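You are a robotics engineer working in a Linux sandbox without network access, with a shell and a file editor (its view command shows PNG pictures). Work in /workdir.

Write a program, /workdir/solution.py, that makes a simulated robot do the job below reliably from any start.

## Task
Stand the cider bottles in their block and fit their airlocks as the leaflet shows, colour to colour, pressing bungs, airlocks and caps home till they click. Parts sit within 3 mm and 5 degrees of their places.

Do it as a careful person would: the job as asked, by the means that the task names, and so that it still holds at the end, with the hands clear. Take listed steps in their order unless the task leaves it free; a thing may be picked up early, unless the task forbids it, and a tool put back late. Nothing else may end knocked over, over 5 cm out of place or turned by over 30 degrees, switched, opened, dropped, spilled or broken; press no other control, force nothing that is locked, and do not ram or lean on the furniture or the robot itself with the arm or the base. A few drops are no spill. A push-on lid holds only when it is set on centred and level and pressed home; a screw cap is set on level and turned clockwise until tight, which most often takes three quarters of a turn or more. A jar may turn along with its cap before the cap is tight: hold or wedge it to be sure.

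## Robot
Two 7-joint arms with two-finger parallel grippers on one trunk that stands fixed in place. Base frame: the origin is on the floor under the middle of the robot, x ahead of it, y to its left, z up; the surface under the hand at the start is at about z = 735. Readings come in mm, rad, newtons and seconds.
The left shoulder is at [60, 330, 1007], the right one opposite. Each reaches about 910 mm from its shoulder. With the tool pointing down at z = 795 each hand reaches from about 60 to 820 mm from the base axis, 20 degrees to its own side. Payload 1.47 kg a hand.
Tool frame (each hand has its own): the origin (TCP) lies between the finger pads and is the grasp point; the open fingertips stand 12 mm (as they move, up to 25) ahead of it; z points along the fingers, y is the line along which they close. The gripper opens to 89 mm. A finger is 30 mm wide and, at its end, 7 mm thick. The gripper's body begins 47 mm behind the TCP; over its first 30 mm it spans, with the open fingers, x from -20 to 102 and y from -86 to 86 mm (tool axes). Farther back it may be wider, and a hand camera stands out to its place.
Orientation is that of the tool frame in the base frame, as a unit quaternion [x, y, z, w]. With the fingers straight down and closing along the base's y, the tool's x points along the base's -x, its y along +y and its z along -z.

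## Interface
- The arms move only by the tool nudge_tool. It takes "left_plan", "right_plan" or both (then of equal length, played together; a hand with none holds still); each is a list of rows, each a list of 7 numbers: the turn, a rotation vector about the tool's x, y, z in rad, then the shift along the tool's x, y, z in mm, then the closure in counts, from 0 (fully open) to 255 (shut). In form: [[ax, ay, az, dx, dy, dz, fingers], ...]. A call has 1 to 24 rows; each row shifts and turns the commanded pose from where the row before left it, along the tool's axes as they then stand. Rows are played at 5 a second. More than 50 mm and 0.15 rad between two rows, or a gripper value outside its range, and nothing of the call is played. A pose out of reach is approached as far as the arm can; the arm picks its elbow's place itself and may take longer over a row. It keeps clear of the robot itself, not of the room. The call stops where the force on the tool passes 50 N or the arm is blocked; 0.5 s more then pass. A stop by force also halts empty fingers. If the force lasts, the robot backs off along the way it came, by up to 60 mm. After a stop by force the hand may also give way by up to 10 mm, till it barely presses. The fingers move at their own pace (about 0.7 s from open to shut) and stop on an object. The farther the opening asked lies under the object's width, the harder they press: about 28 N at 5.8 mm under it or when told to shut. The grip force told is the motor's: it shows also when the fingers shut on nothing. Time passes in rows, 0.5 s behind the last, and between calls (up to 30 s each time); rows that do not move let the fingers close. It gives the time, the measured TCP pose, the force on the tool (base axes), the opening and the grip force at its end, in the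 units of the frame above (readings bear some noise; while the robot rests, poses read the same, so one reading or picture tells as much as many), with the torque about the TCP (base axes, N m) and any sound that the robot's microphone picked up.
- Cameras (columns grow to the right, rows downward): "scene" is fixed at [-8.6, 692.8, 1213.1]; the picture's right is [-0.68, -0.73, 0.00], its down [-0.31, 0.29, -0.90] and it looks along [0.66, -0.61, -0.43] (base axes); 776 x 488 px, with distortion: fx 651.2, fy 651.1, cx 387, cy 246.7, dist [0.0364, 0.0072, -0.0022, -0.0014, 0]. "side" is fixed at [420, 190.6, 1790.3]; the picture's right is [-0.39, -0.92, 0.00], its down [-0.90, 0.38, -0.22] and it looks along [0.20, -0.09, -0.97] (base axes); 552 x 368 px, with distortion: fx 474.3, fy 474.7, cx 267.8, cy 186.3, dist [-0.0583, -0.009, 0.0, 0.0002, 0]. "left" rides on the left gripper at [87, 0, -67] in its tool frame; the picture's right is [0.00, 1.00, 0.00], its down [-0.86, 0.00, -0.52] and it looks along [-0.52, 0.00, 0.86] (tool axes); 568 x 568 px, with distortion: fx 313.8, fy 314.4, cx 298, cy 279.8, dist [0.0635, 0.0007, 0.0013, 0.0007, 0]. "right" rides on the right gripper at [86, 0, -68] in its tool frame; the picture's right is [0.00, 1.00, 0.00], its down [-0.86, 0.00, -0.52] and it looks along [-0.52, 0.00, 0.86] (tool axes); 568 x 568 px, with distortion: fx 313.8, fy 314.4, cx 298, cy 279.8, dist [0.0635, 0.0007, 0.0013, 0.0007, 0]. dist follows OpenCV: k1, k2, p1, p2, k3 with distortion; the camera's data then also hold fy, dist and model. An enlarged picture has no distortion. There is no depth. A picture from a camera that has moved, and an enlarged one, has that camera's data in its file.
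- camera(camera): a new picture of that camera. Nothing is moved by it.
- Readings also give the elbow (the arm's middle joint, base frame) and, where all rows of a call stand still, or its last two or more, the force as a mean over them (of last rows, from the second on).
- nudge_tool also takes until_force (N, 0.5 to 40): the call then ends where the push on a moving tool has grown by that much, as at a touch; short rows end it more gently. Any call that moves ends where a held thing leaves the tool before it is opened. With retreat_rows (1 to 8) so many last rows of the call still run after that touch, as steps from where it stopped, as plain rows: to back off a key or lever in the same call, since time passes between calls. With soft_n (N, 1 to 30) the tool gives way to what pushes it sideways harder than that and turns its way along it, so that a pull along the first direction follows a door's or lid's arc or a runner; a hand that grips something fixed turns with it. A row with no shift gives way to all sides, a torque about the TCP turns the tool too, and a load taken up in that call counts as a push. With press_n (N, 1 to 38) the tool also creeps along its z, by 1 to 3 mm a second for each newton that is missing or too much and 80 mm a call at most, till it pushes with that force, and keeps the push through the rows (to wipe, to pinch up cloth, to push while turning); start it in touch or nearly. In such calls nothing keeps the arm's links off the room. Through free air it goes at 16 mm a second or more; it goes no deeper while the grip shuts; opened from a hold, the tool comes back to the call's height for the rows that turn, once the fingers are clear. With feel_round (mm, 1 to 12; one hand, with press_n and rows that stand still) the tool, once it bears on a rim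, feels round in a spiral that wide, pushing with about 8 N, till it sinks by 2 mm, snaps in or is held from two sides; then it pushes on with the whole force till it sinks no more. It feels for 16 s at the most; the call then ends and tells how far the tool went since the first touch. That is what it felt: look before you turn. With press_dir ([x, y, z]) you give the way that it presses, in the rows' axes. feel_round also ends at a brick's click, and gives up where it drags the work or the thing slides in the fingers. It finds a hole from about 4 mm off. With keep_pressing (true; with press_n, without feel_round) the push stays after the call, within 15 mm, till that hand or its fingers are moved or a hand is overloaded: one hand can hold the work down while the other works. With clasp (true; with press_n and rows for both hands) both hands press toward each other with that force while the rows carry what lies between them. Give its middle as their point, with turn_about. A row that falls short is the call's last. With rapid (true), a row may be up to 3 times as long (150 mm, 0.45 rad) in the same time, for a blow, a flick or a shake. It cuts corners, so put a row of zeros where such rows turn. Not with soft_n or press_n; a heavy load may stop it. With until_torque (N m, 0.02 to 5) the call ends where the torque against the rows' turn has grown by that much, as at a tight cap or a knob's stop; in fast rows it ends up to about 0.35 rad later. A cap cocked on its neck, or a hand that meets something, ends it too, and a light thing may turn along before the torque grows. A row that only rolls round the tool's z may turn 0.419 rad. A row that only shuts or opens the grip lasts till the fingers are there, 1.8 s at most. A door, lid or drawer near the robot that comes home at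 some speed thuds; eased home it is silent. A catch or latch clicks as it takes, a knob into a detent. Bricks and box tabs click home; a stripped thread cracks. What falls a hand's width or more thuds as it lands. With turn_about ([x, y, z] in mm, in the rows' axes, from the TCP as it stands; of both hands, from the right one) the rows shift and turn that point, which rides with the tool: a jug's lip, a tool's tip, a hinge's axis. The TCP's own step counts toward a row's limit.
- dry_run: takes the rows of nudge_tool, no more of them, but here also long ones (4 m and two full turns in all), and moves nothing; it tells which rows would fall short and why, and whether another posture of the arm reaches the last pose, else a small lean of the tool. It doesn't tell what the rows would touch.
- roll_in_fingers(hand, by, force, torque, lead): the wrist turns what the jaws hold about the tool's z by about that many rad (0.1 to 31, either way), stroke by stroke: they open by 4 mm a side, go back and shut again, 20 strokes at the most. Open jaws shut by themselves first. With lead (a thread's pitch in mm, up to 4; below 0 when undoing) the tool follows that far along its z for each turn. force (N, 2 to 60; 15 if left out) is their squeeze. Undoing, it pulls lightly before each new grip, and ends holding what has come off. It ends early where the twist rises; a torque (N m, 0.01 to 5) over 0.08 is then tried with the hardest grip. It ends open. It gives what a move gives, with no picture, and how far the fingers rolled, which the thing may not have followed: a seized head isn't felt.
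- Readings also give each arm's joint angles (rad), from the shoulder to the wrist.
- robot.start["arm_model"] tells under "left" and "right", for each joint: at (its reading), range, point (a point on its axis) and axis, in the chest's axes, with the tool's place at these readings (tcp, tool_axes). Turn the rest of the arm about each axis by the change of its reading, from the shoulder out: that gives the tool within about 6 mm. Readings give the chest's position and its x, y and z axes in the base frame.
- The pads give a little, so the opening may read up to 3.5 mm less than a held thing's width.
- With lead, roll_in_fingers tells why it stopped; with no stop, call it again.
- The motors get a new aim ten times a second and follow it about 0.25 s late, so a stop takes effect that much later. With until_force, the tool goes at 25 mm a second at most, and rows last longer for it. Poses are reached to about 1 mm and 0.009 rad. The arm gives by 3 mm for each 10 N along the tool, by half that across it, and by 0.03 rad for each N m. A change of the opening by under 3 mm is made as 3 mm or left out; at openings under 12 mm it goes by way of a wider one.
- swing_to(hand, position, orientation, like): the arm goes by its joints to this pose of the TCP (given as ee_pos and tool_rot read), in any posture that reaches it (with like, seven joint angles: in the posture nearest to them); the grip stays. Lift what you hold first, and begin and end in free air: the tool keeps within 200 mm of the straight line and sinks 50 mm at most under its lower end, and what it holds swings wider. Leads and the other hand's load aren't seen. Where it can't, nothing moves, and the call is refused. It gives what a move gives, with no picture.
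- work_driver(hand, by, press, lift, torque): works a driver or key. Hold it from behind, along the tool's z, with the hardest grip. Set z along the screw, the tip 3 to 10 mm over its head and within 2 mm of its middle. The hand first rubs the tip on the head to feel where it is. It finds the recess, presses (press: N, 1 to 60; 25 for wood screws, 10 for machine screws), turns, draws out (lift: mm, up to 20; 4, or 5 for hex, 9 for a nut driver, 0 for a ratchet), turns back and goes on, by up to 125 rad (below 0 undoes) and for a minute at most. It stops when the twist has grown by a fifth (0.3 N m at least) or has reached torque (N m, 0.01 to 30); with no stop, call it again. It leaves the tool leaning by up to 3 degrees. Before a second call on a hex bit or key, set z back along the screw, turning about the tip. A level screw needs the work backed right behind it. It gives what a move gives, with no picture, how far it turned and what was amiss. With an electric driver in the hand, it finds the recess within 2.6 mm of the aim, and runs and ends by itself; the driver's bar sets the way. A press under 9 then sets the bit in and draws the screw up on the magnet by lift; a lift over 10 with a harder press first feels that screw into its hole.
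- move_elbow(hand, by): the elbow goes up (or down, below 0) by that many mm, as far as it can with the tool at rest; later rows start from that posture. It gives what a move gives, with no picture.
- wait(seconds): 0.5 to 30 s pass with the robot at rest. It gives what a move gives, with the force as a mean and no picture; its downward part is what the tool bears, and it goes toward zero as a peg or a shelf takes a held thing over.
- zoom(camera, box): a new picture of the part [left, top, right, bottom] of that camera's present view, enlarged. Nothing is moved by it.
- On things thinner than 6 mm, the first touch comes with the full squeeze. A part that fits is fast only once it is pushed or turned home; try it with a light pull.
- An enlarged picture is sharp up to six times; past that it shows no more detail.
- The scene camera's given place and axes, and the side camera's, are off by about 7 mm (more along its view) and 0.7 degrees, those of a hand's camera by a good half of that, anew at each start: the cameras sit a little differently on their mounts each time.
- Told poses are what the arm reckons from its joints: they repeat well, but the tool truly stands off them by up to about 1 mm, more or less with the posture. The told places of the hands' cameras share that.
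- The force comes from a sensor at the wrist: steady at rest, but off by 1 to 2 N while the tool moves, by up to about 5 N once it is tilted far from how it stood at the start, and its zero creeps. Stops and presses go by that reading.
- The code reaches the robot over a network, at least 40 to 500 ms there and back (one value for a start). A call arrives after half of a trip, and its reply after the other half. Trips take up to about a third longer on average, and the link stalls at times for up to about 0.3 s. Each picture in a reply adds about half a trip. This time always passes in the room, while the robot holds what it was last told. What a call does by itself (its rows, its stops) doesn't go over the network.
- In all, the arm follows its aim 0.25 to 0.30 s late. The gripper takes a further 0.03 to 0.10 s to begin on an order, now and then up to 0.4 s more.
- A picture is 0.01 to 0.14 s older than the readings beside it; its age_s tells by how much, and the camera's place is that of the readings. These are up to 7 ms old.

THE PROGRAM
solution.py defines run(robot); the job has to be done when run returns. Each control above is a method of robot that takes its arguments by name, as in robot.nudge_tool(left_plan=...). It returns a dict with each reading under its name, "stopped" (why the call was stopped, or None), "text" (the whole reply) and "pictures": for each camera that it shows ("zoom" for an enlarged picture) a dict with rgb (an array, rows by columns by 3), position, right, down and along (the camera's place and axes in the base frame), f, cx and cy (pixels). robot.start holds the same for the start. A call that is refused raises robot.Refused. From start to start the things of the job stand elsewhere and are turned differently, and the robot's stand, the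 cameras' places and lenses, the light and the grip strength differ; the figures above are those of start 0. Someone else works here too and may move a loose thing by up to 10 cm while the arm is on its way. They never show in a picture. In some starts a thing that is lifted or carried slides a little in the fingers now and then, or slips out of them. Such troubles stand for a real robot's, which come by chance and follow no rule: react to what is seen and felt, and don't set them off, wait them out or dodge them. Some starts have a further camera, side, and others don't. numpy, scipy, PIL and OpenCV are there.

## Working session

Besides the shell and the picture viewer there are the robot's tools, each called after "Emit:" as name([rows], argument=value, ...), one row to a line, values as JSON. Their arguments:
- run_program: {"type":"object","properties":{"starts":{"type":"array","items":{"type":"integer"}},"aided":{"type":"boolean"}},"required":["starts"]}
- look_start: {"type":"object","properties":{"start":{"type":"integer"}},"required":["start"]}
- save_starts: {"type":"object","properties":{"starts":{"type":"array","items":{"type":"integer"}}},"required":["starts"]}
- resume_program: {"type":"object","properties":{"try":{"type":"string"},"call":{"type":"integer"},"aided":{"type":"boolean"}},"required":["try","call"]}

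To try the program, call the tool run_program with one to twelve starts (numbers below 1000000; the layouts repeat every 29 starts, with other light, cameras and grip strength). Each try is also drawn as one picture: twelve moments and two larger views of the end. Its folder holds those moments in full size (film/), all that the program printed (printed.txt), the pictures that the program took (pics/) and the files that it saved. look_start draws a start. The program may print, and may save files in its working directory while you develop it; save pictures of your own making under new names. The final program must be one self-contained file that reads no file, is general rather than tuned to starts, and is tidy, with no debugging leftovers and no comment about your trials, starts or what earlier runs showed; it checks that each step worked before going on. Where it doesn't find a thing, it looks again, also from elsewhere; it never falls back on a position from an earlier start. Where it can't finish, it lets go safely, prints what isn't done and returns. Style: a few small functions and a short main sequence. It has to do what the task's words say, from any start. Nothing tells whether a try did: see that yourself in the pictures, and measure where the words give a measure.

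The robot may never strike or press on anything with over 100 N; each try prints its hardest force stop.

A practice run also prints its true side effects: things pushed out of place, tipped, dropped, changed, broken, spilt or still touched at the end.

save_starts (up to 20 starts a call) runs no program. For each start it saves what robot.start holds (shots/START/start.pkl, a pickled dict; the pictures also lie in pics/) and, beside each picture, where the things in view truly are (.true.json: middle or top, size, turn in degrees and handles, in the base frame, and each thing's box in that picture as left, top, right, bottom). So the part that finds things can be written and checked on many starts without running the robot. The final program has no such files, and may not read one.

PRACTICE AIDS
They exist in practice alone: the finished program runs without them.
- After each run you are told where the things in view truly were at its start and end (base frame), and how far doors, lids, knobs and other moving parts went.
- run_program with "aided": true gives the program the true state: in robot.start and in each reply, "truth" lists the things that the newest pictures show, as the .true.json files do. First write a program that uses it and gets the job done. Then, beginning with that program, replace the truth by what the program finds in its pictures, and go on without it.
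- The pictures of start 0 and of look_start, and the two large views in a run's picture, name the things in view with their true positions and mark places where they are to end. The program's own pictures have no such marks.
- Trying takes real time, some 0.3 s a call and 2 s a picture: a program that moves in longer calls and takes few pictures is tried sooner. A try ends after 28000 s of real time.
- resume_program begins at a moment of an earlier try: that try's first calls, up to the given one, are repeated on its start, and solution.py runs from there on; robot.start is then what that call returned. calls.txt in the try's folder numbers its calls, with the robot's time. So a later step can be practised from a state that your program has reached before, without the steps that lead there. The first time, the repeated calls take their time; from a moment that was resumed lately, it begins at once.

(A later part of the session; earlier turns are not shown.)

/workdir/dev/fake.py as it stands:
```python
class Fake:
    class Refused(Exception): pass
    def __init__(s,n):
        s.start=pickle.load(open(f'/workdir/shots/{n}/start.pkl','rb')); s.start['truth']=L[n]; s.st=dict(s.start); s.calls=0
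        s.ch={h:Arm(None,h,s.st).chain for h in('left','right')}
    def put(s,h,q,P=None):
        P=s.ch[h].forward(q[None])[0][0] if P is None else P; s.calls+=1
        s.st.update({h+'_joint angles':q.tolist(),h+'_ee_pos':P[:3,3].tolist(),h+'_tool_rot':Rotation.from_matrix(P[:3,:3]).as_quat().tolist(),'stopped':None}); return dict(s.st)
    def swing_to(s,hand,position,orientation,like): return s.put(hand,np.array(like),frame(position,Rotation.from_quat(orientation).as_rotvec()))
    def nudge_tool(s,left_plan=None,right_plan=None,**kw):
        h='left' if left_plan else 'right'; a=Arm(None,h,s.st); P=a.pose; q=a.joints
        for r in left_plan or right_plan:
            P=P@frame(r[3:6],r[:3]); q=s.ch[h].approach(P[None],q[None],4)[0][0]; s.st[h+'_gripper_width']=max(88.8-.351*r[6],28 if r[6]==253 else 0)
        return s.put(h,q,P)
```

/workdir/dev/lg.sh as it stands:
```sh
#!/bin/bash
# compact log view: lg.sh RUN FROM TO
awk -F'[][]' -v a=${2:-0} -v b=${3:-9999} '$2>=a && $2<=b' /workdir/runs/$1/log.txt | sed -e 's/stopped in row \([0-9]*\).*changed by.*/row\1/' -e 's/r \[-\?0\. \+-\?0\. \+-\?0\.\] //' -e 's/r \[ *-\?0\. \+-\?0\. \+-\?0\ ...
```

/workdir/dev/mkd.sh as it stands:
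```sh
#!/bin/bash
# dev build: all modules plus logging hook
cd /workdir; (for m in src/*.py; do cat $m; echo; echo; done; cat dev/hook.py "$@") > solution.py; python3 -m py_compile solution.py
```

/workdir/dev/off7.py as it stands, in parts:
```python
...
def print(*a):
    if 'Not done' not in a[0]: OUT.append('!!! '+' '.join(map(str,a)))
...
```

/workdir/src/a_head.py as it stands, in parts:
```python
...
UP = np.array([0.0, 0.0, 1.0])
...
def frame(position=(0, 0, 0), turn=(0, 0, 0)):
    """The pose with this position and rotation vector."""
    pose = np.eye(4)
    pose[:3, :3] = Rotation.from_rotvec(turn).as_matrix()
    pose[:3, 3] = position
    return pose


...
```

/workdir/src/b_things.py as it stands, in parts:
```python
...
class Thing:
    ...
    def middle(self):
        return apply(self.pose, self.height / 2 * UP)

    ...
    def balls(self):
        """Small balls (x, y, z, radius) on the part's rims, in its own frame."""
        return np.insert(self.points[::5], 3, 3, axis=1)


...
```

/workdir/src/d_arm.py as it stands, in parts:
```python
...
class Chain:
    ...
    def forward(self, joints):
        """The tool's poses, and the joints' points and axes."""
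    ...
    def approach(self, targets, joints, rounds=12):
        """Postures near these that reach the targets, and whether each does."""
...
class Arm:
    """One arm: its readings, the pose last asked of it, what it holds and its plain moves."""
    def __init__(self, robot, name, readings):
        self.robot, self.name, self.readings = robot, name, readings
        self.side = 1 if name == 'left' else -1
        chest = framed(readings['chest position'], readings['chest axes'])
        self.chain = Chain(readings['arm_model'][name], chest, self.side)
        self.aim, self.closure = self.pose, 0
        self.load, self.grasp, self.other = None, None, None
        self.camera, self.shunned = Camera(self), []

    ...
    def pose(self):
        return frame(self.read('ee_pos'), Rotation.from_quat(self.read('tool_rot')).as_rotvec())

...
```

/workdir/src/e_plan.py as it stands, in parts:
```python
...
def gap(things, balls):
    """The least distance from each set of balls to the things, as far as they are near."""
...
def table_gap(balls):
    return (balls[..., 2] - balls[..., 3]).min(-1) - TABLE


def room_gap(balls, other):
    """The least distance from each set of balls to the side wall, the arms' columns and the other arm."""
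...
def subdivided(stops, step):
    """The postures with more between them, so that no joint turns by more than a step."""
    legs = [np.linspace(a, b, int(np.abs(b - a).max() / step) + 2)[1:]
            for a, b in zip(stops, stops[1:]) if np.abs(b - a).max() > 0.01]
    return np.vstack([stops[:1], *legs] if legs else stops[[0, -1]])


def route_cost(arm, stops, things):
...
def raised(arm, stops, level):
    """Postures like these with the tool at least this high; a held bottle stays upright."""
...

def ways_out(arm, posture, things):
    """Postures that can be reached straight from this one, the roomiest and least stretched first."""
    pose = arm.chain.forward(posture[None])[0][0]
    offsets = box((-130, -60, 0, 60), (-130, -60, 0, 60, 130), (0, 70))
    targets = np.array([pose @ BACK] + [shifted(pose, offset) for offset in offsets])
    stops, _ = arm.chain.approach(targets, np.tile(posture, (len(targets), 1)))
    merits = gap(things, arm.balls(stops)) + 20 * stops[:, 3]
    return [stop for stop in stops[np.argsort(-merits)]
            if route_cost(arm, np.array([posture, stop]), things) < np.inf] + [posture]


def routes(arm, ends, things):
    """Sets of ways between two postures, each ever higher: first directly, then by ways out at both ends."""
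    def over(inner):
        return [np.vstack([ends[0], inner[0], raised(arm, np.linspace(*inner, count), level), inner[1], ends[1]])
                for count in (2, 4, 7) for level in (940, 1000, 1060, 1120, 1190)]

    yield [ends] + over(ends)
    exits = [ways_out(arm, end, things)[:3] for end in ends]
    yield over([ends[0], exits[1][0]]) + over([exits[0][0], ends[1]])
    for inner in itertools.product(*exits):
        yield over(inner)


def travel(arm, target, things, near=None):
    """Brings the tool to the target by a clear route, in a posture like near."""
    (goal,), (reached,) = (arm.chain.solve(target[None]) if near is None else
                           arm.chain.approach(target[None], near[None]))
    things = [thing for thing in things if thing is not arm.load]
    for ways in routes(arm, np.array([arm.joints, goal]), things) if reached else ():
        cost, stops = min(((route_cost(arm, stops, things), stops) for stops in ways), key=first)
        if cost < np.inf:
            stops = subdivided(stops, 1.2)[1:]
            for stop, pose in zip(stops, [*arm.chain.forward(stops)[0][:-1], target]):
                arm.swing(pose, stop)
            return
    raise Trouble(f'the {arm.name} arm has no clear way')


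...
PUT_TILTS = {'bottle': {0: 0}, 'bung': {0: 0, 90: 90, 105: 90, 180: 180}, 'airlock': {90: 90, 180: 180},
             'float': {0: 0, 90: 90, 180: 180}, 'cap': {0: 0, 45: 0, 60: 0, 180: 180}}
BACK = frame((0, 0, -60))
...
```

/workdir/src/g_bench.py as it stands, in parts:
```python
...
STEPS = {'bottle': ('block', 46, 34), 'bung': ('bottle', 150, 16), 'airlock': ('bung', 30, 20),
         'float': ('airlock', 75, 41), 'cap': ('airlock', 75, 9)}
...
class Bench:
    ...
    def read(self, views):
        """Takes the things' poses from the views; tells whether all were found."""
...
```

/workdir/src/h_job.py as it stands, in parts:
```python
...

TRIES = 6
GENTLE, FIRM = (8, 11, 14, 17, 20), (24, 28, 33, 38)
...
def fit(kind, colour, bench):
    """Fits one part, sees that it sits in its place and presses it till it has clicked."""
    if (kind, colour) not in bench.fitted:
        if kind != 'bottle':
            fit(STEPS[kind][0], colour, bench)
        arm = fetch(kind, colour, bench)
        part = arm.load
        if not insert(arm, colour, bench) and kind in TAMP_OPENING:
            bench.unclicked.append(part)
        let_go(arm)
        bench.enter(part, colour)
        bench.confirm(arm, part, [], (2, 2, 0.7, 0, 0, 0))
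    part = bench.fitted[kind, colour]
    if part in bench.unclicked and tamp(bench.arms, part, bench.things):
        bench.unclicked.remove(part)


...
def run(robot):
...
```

```bash
cd /workdir && python3 - <<'E'
def sub(f,a,b):
    s=open(f).read(); assert s.count(a)==1,(f,a,s.count(a)); open(f,'w').write(s.replace(a,b))
sub('src/h_job.py',"""        if kind != 'bottle':
            fit(STEPS[kind][0], colour, bench)""","""        if kind != 'bottle' and (STEPS[kind][0], colour) not in bench.fitted:
            fit(STEPS[kind][0], colour, bench)""")
E
cat > /tmp/t1.py <<'E'
import sys
sys.argv=['x','n']
exec(open('/workdir/dev/off7.py').read())
_travel=travel
def travel(arm,target,things,near=None):
    try: _travel(arm,target,things,near)
    except Trouble:
        import traceback
        builtins.print([f.name for f in traceback.extract_stack()][-5:],arm.name,arm.load,'from',arm.pose[:3,3],arm.joints,'to',target[:3,3],near)
        (goal,),(ok,)=arm.chain.approach(target[None],near[None]); builtins.print(ok,goal)
        pickle.dump((arm.name,arm.joints,goal,things,arm.width),open('/tmp/case.pkl','wb'))
        th=[t for t in things if t is not arm.load]
        for j in (arm.joints,goal):
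            b=arm.balls(j[None]); builtins.print([(str(t),gap([t],b).round(1)) for t in th if gap([t],b)<30],table_gap(b),room_gap(b,arm.other),len(ways_out(arm,j,th)))
        raise
S=14; OUT=[]; TRIES=1; run(Fake(S))
E
OMP_NUM_THREADS=1 python3 /tmp/t1.py
```

```text
['persist', 'fit', 'insert', 'aim_at_socket', 'travel'] left float from [720.    83.   843.74] [ 0.36  1.03 -0.    0.83  0.    1.28  2.56] to [ 669.45  124.95 1096.34] [ 0.47  0.56 -0.08  0.95 -0.24  1.52 -1.95]
True [ 0.47  0.56 -0.08  0.95 -0.24  1.52 -1.95]
[('block', array([18.8])), ('red bottle', array([16.6])), ('red bung', array([23.5])), ('red airlock', array([15.]))] [51.8] [478.29] 16
[] [297.89] [419.84] 42
['finish', 'free_hands', 'put_down', 'line_up', 'travel'] left float from [720.    83.   843.74] [ 0.36  1.03 -0.    0.83  0.    1.28  2.56] to [ 500.   -180.    843.94] [ 0.86  0.91 -0.    1.2   0.    1.04  1.12]
True [ 0.86  0.84 -0.    1.15  0.    1.14  1.12]
[('block', array([18.8])), ('red bottle', array([16.6])), ('red bung', array([23.5])), ('red airlock', array([15.]))] [51.8] [478.29] 16
[] [52.] [220.22] 41
['<module>', 'run', 'finish', 'park', 'travel'] left None from [720.    83.   842.94] [ 0.36  1.03 -0.    0.83  0.    1.28  2.56] to [ 300.  430. 1170.] NoneTraceback (most recent call last):
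  File "/tmp/t1.py", line 6, in travel
    try: _travel(arm,target,things,near)
         ~~~~~~~^^^^^^^^^^^^^^^^^^^^^^^^
  File "<string>", line 100, in travel
Trouble: the left arm has no clear way

During handling of the above exception, another exception occurred:

Traceback (most recent call last):
  File "/tmp/t1.py", line 16, in <module>
    S=14; OUT=[]; TRIES=1; run(Fake(S))
                           ~~~^^^^^^^^^
  File "<string>", line 288, in run
  File "<string>", line 270, in finish
  File "<string>", line 106, in park
  File "/tmp/t1.py", line 10, in travel
    (goal,),(ok,)=arm.chain.approach(target[None],near[None]); builtins.print(ok,goal)
                                                  ~~~~^^^^^^
TypeError: 'NoneType' object is not subscriptable
```

```bash
cd /workdir && cat > /tmp/t2.py <<'E'
import sys
sys.argv=['x','n']
exec(open('/workdir/dev/off7.py').read())
_travel=travel
def travel(arm,target,things,near=None):
    try: _travel(arm,target,things,near)
    except Trouble:
        (goal,),(ok,)=arm.chain.approach(target[None],near[None])
        th=[t for t in things if t is not arm.load]
        builtins.print([(str(t),t.middle.round()) for t in th if t.kind in('airlock','leaflet','block')], arm.pose)
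        for e in ways_out(arm,arm.joints,th):
            inner=[e,goal]
            ws=[np.vstack([arm.joints,e,raised(arm,np.linspace(*inner,c),l),goal]) for c in (2,4,7) for l in (940,1000,1060,1120,1190)]
            builtins.print((arm.chain.forward(e[None])[0][0]-arm.pose)[:3,3].round(),e[3].round(2),gap(th,arm.balls(e[None])).round(),min(route_cost(arm,w,th) for w in ws))
        sys.exit()
S=14; OUT=[]; TRIES=1; run(Fake(S))
E
OMP_NUM_THREADS=1 python3 /tmp/t2.py
```

```text
[('block', array([634.,  40., 758.])), ('red airlock', array([640.,  96., 929.])), ('green airlock', array([640., -16., 929.]))] [[ -0.59   0.81   0.   720.  ]
 [  0.81   0.59  -0.    83.  ]
 [ -0.     0.    -1.   843.74]
 [  0.     0.     0.     1.  ]]
[-0.  0. 60.] 0.62 [21.] inf
[-0.  0. -0.] 0.83 [15.] inf
[-7.  2. 56.] 0.6 [16.] inf
[  8.  74. -62.] 0.6 [12.] inf
[ -3.  22. -64.] 0.6 [1.] inf
[-60.   0.  70.] 1.24 [-17.] inf
[-13.  25. -17.] 0.6 [-6.] inf
[-26. -24. -23.] 0.6 [-14.] inf
[-20. -26. -76.] 0.6 [-16.] inf
[-60.   0.  -0.] 1.34 [-33.] inf
[-41. -41.   7.] 0.6 [-22.] inf
[-30. -46. -46.] 0.6 [-23.] inf
[-43. -76. -36.] 0.6 [-30.] inf
[-44. -76. -97.] 0.6 [-34.] inf
[-68. -92. -19.] 0.6 [-40.] inf
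[-0.  0. -0.] 0.83 [15.] inf
```

```bash
cd /workdir && cat > /tmp/t2.py <<'E'
import sys
sys.argv=['x','n']
exec(open('/workdir/dev/off7.py').read())
_travel=travel
_sw=Arm.swing; SW=[]
def sw(self,p,j): SW.append((p[:3,3].round(),j)); _sw(self,p,j)
Arm.swing=sw
def clr(arm,stops,things):
    path = subdivided(stops, 0.05); balls = arm.balls(path)
    return np.min([gap(things, balls), table_gap(balls), room_gap(balls, arm.other) + 15], 0).min()
def travel(arm,target,things,near=None):
    try: _travel(arm,target,things,near)
    except Trouble:
        (goal,),(ok,)=arm.chain.approach(target[None],near[None])
        th=[t for t in things if t is not arm.load]
        for ways in routes(arm,np.array([arm.joints,goal]),th): builtins.print(max(clr(arm,w,th) for w in ways).round(1),end=' ')
        builtins.print(*SW[-7:],sep='\n'); builtins.print(clr(arm,np.array([j for _,j in SW[-4:]]),th))
        sys.exit()
S=14; OUT=[]; TRIES=1; run(Fake(S))
E
OMP_NUM_THREADS=1 python3 /tmp/t2.py
```

```text
-8.6 0.4 0.4 0.4 0.4 -8.6 -8.6 -8.6 -6.5 -6.5 -6.5 (array([ 546., -443., 1098.]), array([-0.4 , -0.29,  0.23,  2.14, -0.21,  0.82, -0.26]))
(array([ 300., -430., 1170.]), array([-0.39, -0.65, -0.  ,  2.02, -0.  ,  1.77, -0.4 ]))
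(array([ 424.,  407., 1132.]), array([-0.21, -0.29, -0.  ,  1.86,  0.  ,  1.62,  0.52]))
(array([ 535.,  342., 1054.]), array([-0.02,  0.06, -0.01,  1.7 ,  0.  ,  1.47,  1.44]))
(array([608., 241., 940.]), array([ 0.17,  0.42, -0.01,  1.54,  0.01,  1.32,  2.36]))
(array([731., 222., 849.]), array([ 0.16,  1.13, -0.01,  0.6 ,  0.01,  1.54,  2.36]))
(array([720.,  83., 849.]), array([ 0.36,  1.03, -0.  ,  0.82,  0.  ,  1.3 ,  2.56]))
14.139806863458936
```

```bash
cd /workdir && python3 - <<'E'
def sub(f,a,b):
    s=open(f).read(); assert s.count(a)==1,(f,a,s.count(a)); open(f,'w').write(s.replace(a,b))
s=open('src/e_plan.py').read()
a=s.index('def ways_out('); b=s.index('def routes(')
s=s[:a]+'''def ways_out(arm, posture, things):
    """The three roomiest and least stretched postures that can be reached straight from this one."""
    pose = arm.chain.forward(posture[None])[0][0]
    steps = np.random.default_rng(0).uniform((-150, -180, -10, -0.5), (80, 180, 110, 0.5), (200, 4))
    targets = np.array([pose @ BACK] + [frame(pose[:3, 3] + step[:3], step[3] * UP) @ frame(-pose[:3, 3]) @ pose
                                        for step in steps])
    stops, reached = arm.chain.approach(targets, np.tile(posture, (len(targets), 1)))
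    stops = np.vstack([stops[reached], *arm.trail[-3:]])
    balls = arm.balls(stops)
    merits = np.minimum(gap(things, balls), table_gap(balls)) + 20 * stops[:, 3]
    free = (stop for stop in stops[np.argsort(-merits)] if route_cost(arm, np.array([posture, stop]), things) < np.inf)
    return [*itertools.islice(free, 3), posture][:3]


'''+s[b:]
s=s.replace("exits = [ways_out(arm, end, things)[:3] for end in ends]","exits = [ways_out(arm, end, things) for end in ends]")
s=s.replace("""            stops = subdivided(stops, 1.2)[1:]
""","""            arm.trail = stops = subdivided(stops, 1.2)[1:]
""")
open('src/e_plan.py','w').write(s)
sub('src/d_arm.py',"self.aim, self.closure = self.pose, 0","self.aim, self.closure, self.trail = self.pose, 0, [self.joints]")
E
(OMP_NUM_THREADS=1 timeout 570 python3 dev/off7.py n 14 0 3 15 19 27 28 13 > /tmp/o1.txt 2>&1 & OMP_NUM_THREADS=1 timeout 570 python3 dev/off7.py i 1 8 14 2 6 > /tmp/o2.txt 2>&1; wait); cat /tmp/o1.txt /tmp/o2.txt | cut -c1-520 | sed 's/ v[01]\.[0-9]\/[0-9]*\/[0-9]*//g'
```

```text
14 |bo l0.4 0 |bo r1.0 -30 |bu l0.5 0 |bu l1.4 -30 |ai l2.2 -45 |ai r2.7 90 |fl l2.4 0 |fl l1.1 15 |ca l0.9 0 |ca l1.4 -15 191 27s
0 |bo l0.4 0 |bo r1.0 -30 |bu l0.6 0 |bu l0.6 15 |ca l3.9 30R |ai l2.1 75 |ai l2.1 -60 |fl l1.3 15 |fl l1.1 15 |ca l1.0 0 |ca l1.1 15 220 30s
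3 |bo l0.5 15 |bo l1.7 30 |bu l6.6 90R |bu l2.6 75 |bu r0.7 -15 |ai r2.2 75 |ai r2.4 -60 |fl r1.0 0 |fl r1.3 15 |ca r0.5 0 |ca r1.3 15 204 37s
15 |ai l3.0 90R |bo l1.0 -30 |bo r2.4 -45R |bo l0.6 15 |bu l0.4 0 |bu l1.1 15 |ai l1.9 -45 |ai l2.5 -60 |fl l1.4 0 |fl l1.5 -30 |ca l0.5 0 |ca l1.6 -30 229 28s
19 |bo l0.5 15 |bo r0.5 0 |bu r0.6 0 |bu r0.4 0 |ai l4.3 90 |ai r2.0 -60 |fl l1.1 15 |fl r1.0 0 |ca r0.6 0 |ca r0.4 0 183 30s
27 |bo r0.5 15 |bo r0.4 0 |bu l2.7 45 |bu r2.0 -30R |bu r0.5 0 |ai l2.1 -60 |ai l6.4 120R |ai l2.3 -60 |fl l0.5 0 |fl l0.5 0 |ca l1.7 -30 |ca r1.1 15 220 37s
28 |bo r0.5 15 |bo r0.5 15 |bu l2.3 0 |bu r0.6 -15 |ai l1.9 -45 |ai l2.1 -60 |fl l1.1 15 |fl r1.3 15 |ca r1.2 15 |ca r1.7 -30 182 25s
13 |bo l0.7 15 |bo l0.5 0 |bu l0.4 0 |bu l0.6 0 |ai l2.3 75 |ai l2.2 -45 |fl r0.6 0 |fl l1.7 -30 |ca l0.5 0 |ca l0.4 0 191 28s
1 |bo l0.5 15 |bo r1.7 30 |bu r5.9 -120R |bu r2.9 -45 |bu r5.6 -120R |bu r2.6 -60 |ai l5.1 -120R |ai l2.1 75 |ai l4.7 150R |ai l2.4 75 |fl l5.8 -120R |fl l2.7 75 |fl r5.5 -120R |fl r2.6 75 |ca l1.8 -165R |ca l0.7 -180R |ca l0.7 -180R |ca l0.7 -180R |ca l0.7 -180R |ca l0.7 -180R !!! Trouble: the red cap cannot be brought into a useful grip. |ca l0.7 -180R |ca l0.7 -180R |ca l0.7 -180R |ca l0.7 -180R |ca l0.7 -180R |ca l0.7 -180R !!! Trouble: the red cap cannot be brought into a useful grip. 414 94s
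8 |bo l0.5 15 |bo r1.1 -30 |bu r5.6 -120R |bu r3.2 -60 |bu l5.4 -120R |bu l2.7 75 |ai l5.6 -120R |ai l2.3 75 |ai l4.5 -120R |ai l2.1 75 |fl r6.3 -120R |fl r3.2 75 |fl l6.3 -120R |fl l2.5 75 |ca l1.2 -180R |ca l0.6 -180R |ca l0.6 -180R |ca l0.6 -180R |ca l0.6 -180R |ca l0.6 -180R !!! Trouble: the red cap cannot be brought into a useful grip. |ca l0.6 -180R |ca l0.6 -180R |ca l0.6 -180R |ca l0.6 -180R |ca l0.6 -180R |ca l0.6 -180R !!! Trouble: the red cap cannot be brought into a useful grip. 
14 |bo l0.4 0 |bo r1.0 -30 |bu r5.5 -120R |bu r2.9 75 |bu r5.4 -120R |bu r2.6 -60 |ai l5.0 -120R |ai l2.3 -60 |ai r4.8 -120R |ai r2.1 -60 |fl l3.5 -180R |fl l6.0 -120R |fl l3.0 75 |fl l6.1 -120R |fl l2.9 75 |ca l1.1 -180R |ca l0.7 -180R |ca l0.7 -180R |ca l0.7 -180R |ca l0.7 -180R |ca l0.7 -180R !!! Trouble: the red cap cannot be brought into a useful grip. |ca l0.7 -180R |ca l0.7 -180R |ca l0.7 -180R |ca l0.7 -180R |ca l0.7 -180R |ca l0.7 -180R !!! Trouble: the red cap cannot be brought into a useful g
2 |bo l0.4 0 |bo l0.5 15 |bu r5.3 -120R |bu r2.7 75 |bu r5.9 -120R |bu r2.9 -60 |ai r5.1 -120R |ai r2.2 75 |ai r5.3 -120R |ai r2.6 -60 |fl r5.6 -120R |fl r2.7 75 |fl r7.9 150R |fl l3.1 75 |ca l0.6 -180R |ca l0.6 -180R |ca l0.6 -180R |ca l0.6 -180R |ca l0.6 -180R |ca l0.6 -180R !!! Trouble: the red cap cannot be brought into a useful grip. |ca l0.6 -180R |ca l0.6 -180R |ca l0.6 -180R |ca l0.6 -180R |ca l0.6 -180R |ca l0.6 -180R !!! Trouble: the red cap cannot be brought into a usef
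6 |bo l0.5 15 |bo l1.1 -30 |bu l5.4 -120R |bu l2.8 -60 |bu l5.4 -120R |bu l2.4 -45 |ai r4.5 -120R |ai r2.2 75 |ai r4.5 -120R |ai r2.2 75 |fl r5.7 -120R |fl r2.8 75 |fl r5.6 -120R |fl r2.7 75 |ca r0.6 -180R |ca r0.6 -180R |ca r0.6 -180R |ca r0.6 -180R |ca r0.6 -180R |ca r0.6 -180R !!! Trouble: the red cap cannot be brought into a useful grip. |ca r0.6 -180R |ca r0.6 -180R |ca r0.6 -180R |ca r0.6 -180R |ca r0.6 -180R |ca r0.6 -180R !!! Trouble: the red cap cannot be brought into a useful grip. 414 59s
```

```bash
cd /workdir && (W=150 dev/lg.sh 018_start8 365 540; W=150 dev/lg.sh 018_start1 345 376;  W=150 dev/lg.sh 017_start14 275 360) | grep -v "cal \[\|survey\|bore\| loc " | cut -c1-130; sed -n '386,398p' runs/018_start8/calls.txt; ls runs/018_start8/film runs/018_start8/pics | head -20
```

```text
[368] == pick green cap [499.9 29.2 741.9] right cost 5.7 phi 120 relay
[380] grip green cap d [-0.7 -0.1 0.4] r [-0. 2.1 -0. ] sh0.78 n5 w42.8 err[ 0.1 -0. 0.5] tilt178/180
[386] grip green cap d [ 1.1 0.1 -0. ] r [-0. -1.3 -0.1] sh0.81 n5 w42.8 err[ 0.3 0.9 -1.2] tilt89/88
[388] r uf4 F [-0.4 0.6 0.6] w 42.8 z 766.9 row6
[388] let_go green cap at [460.3 -13.4 755.1] tilt 89.7
[390] == pick green cap [460.3 -19.9 756.1] right cost 2.1 phi -75 
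[398] PRINT Trouble: the green cap is not where it was expected.
[421] == pick green cap [465.8 -45.1 741.7] right cost 1.1 phi -15 
[426] == pick green cap [460.6 -45.6 741.6] right cost 5.9 phi 120 relay
[440] grip green cap d [-0.3 -0.3 0.3] r [0. 0.9 0.1] sh0.81 n5 w42.8 err[-0.4 0. 0.3] tilt179/180
[447] grip green cap d [1.1 0.6 1.6] r [-0. -0.2 -0.2] sh0.81 n5 w42.8 err[ 0. 1.3 -1.4] tilt90/89
[449] r uf4 F [0.2 0.5 0.7] w 42.8 z 767.8 row6
[449] let_go green cap at [460. -13.6 755.2] tilt 90.0
[451] == pick green cap [460. -20.1 756.1] right cost 2.4 phi 30 
[458] PRINT Trouble: the green cap is not where it was expected.
[481] == pick green cap [459.5 -46.1 741.7] right cost 1.1 phi -15 
[485] == pick green cap [454.2 -48.4 742.2] right cost 5.7 phi 120 relay
[496] grip green cap d [-0.1 -0.2 0.2] r [-0. 0.2 0.1] sh0.81 n5 w42.4 err[0. 0.6 0.6] tilt180/180
[504] grip green cap d [0.5 0.7 0.9] r [-0.1 0.2 -0.1] sh0.82 n5 w42.4 err[-1. 0.1 -1.1] tilt90/90
[506] r uf4 F [-0.6 0.4 0.2] w 42.4 z 768.1 row6
[506] let_go green cap at [454. -20.5 756.3] tilt 90.2
[508] == pick green cap [460.5 -20.5 756.1] right cost 2.4 phi -75 
[518] grip green cap d [ 0.1 -0. 0.2] r [ 0. -0.2 0.1] sh0.78 n5 w42.4 err[ 0.8 -0.3 -0.4] tilt90/90
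[526] grip green cap d [ 0.2 -0. 0.4] r [ 0. -1.1 0.1] sh0.68 n5 w42.4 err[ 0.5 -0.5 1.2] tilt1/0
[528] r uf4 F [-0.2 2.4 2.2] w 42.4 z 970.3 row9
[529] r P20 F [-2. 0.7 19.8] w 42.4 z 968.0 snap 
[529] inserted green cap rel seat [ 0.6 0. -0.3] w 42.4 t 1577
[529] let_go green cap at [642.5 4.8 957.5] tilt 2.1
[531] SHORT [ -0.3 -0.5 -13.7] [ 0.5 0.4 0. 2.4 -0. -1. -0. ] -0.003, -1.04, -0.003] right_elbow: [201.0, -249.9, 1256.9] right jo
[536] cpu 139 wall 1594
[346] == pick green cap [ 501.6 -107.1 741.6] left cost 5.6 phi 120 relay
[358] grip green cap d [-0.5 0.2 0. ] r [-0. 0.2 -0.1] sh0.84 n5 w41.9 err[ 0.2 -0.3 1.9] tilt180/180
[364] grip green cap d [ 1.6 -0.3 0.4] r [ 0.1 -3.4 0.1] sh0.71 n5 w41.5 err[ 0.1 -2.4 -0.5] tilt87/87
[366] l uf4 F [0.3 0.4 0. ] w 41.5 z 769.7 row6
[366] let_go green cap at [460.2 -6.8 755.8] tilt 89.9
[368] == pick green cap [460.2 -0.3 756.1] left cost 2.3 phi -75 
[376] PRINT Trouble: the green cap is not where it was expected.
[284] grip red cap d [-0.4 -0. 0.3] r [ 0.1 -0.9 0.3] sh0.66 n1 w43.5 err[ 1. 0.7 -0.9] tilt172/180
[291] grip red cap d [-10.1 1. 8. ] r [-0.8 20.4 -1.1] sh0.51 n2 w43.5 err[-0.5 13.4 -3.2] tilt110/86
[293] l uf4 F [-0.1 0. 0.5] w 43.5 z 767.4 row3
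[293] let_go red cap at [460.3 -6.8 765.6] tilt 90.2
[295] == pick red cap [460.3 -0.3 756.1] left cost 2.2 phi -75 
[303] PRINT Trouble: the red cap is not where it was expected.
[326] == pick red cap [462.8 24.7 741.7] left cost 0.5 phi -0 
[332] == pick red cap [460.2 23. 742.8] left cost 5.9 phi 120 relay
[345] grip red cap d [0.3 0. 0.5] sh0.75 n1 w42.0 err[-0.2 1.3 1.7] tilt180/180
[352] grip red cap d [-0.7 1.3 -0.4] r [-0. -0.1 -0.3] sh0.64 n1 w42.0 err[-1.4 -1.4 0.1] tilt90/90
[354] l uf4 F [-0.3 -0.1 0.5] w 42.0 z 767.1 row6
[354] let_go red cap at [459.6 -6.5 756.5] tilt 89.9
[356] == pick red cap [459.6 0. 756.1] left cost 2.9 phi 90 
386 677.4 s zoom
387 679.0 s nudge_tool
388 681.1 s nudge_tool
389 682.4 s nudge_tool
390 684.2 s nudge_tool
391 686.0 s nudge_tool
392 687.8 s swing_to
393 689.8 s swing_to
394 691.7 s swing_to
395 693.8 s swing_to
396 695.2 s swing_to
397 695.5 s zoom
398 696.2 s zoom
runs/018_start8/film:
00_0s.png
01_35s.png
02_89s.png
03_128s.png
04_165s.png
05_233s.png
06_291s.png
07_410s.png
08_510s.png
09_699s.png
10_823s.png
11_933s.png

runs/018_start8/pics:
000_left.json
000_left.png
000_right.json
000_right.png
000_scene.json
```

```bash
cd /workdir && sed -i "s/'cap': {0: 0, 45: 0, 60: 0, 180: 180}/'cap': {0: 0, 93: 90, 180: 180}/" src/e_plan.py && sed -i 's/^TRIES = 6/TRIES = 10/' src/h_job.py && (OMP_NUM_THREADS=1 timeout 570 python3 dev/off7.py i 8 14 > /tmp/o1.txt 2>&1 & OMP_NUM_THREADS=1 timeout 570 python3 dev/off7.py l 1 2 > /tmp/o2.txt 2>&1; wait); cat /tmp/o1.txt /tmp/o2.txt | cut -c1-720 | sed 's/ v[01]\.[0-9]\/[0-9]*\/[0-9]*//g'; dev/mkd.sh
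```

```text
8 |bo l0.5 15 |bo r1.1 -30 |bu r5.6 -120R |bu r3.2 -60 |bu l5.4 -120R |bu l2.7 75 |ai l5.6 -120R |ai l2.3 75 |ai l4.5 -120R |ai l2.1 75 |fl r6.3 -120R |fl r3.2 75 |fl l6.3 -120R |fl l2.5 75 |ca l6.7 -120R |ca l2.4 75 |ca r5.4 -120R |ca r2.1 75 362 56s
14 |bo l0.4 0 |bo r1.0 -30 |bu r5.5 -120R |bu r2.9 75 |bu r5.4 -120R |bu r2.6 -60 |ai l5.0 -120R |ai l2.3 -60 |ai r4.8 -120R |ai r2.1 -60 |fl l3.5 -180R |fl l6.0 -120R |fl l3.0 75 |fl l6.1 -120R |fl l2.9 75 |ca l6.6 -120R |ca l2.2 75 |ca l5.9 -120R |ca l2.4 75 369 40s
1 |bo l2.1 -60 |bo r4.0 75 |bu l1.5 -45 |bu r1.4 -30 |ai l2.0 -45 |ai r2.2 75 |fl l3.0 75 |fl l2.7 75 |ca l2.5 75 |ca r2.1 75 208 29s
2 |bo l2.2 -60 |bo l3.9 90 |bu r1.3 -30 |bu r1.6 -30 |ai l1.9 -45 |ai l2.5 -60 |fl l2.8 75 |fl r3.8 90 |ca l2.1 75 |ca r4.3 -120R |ca r2.6 75 218 29s
```

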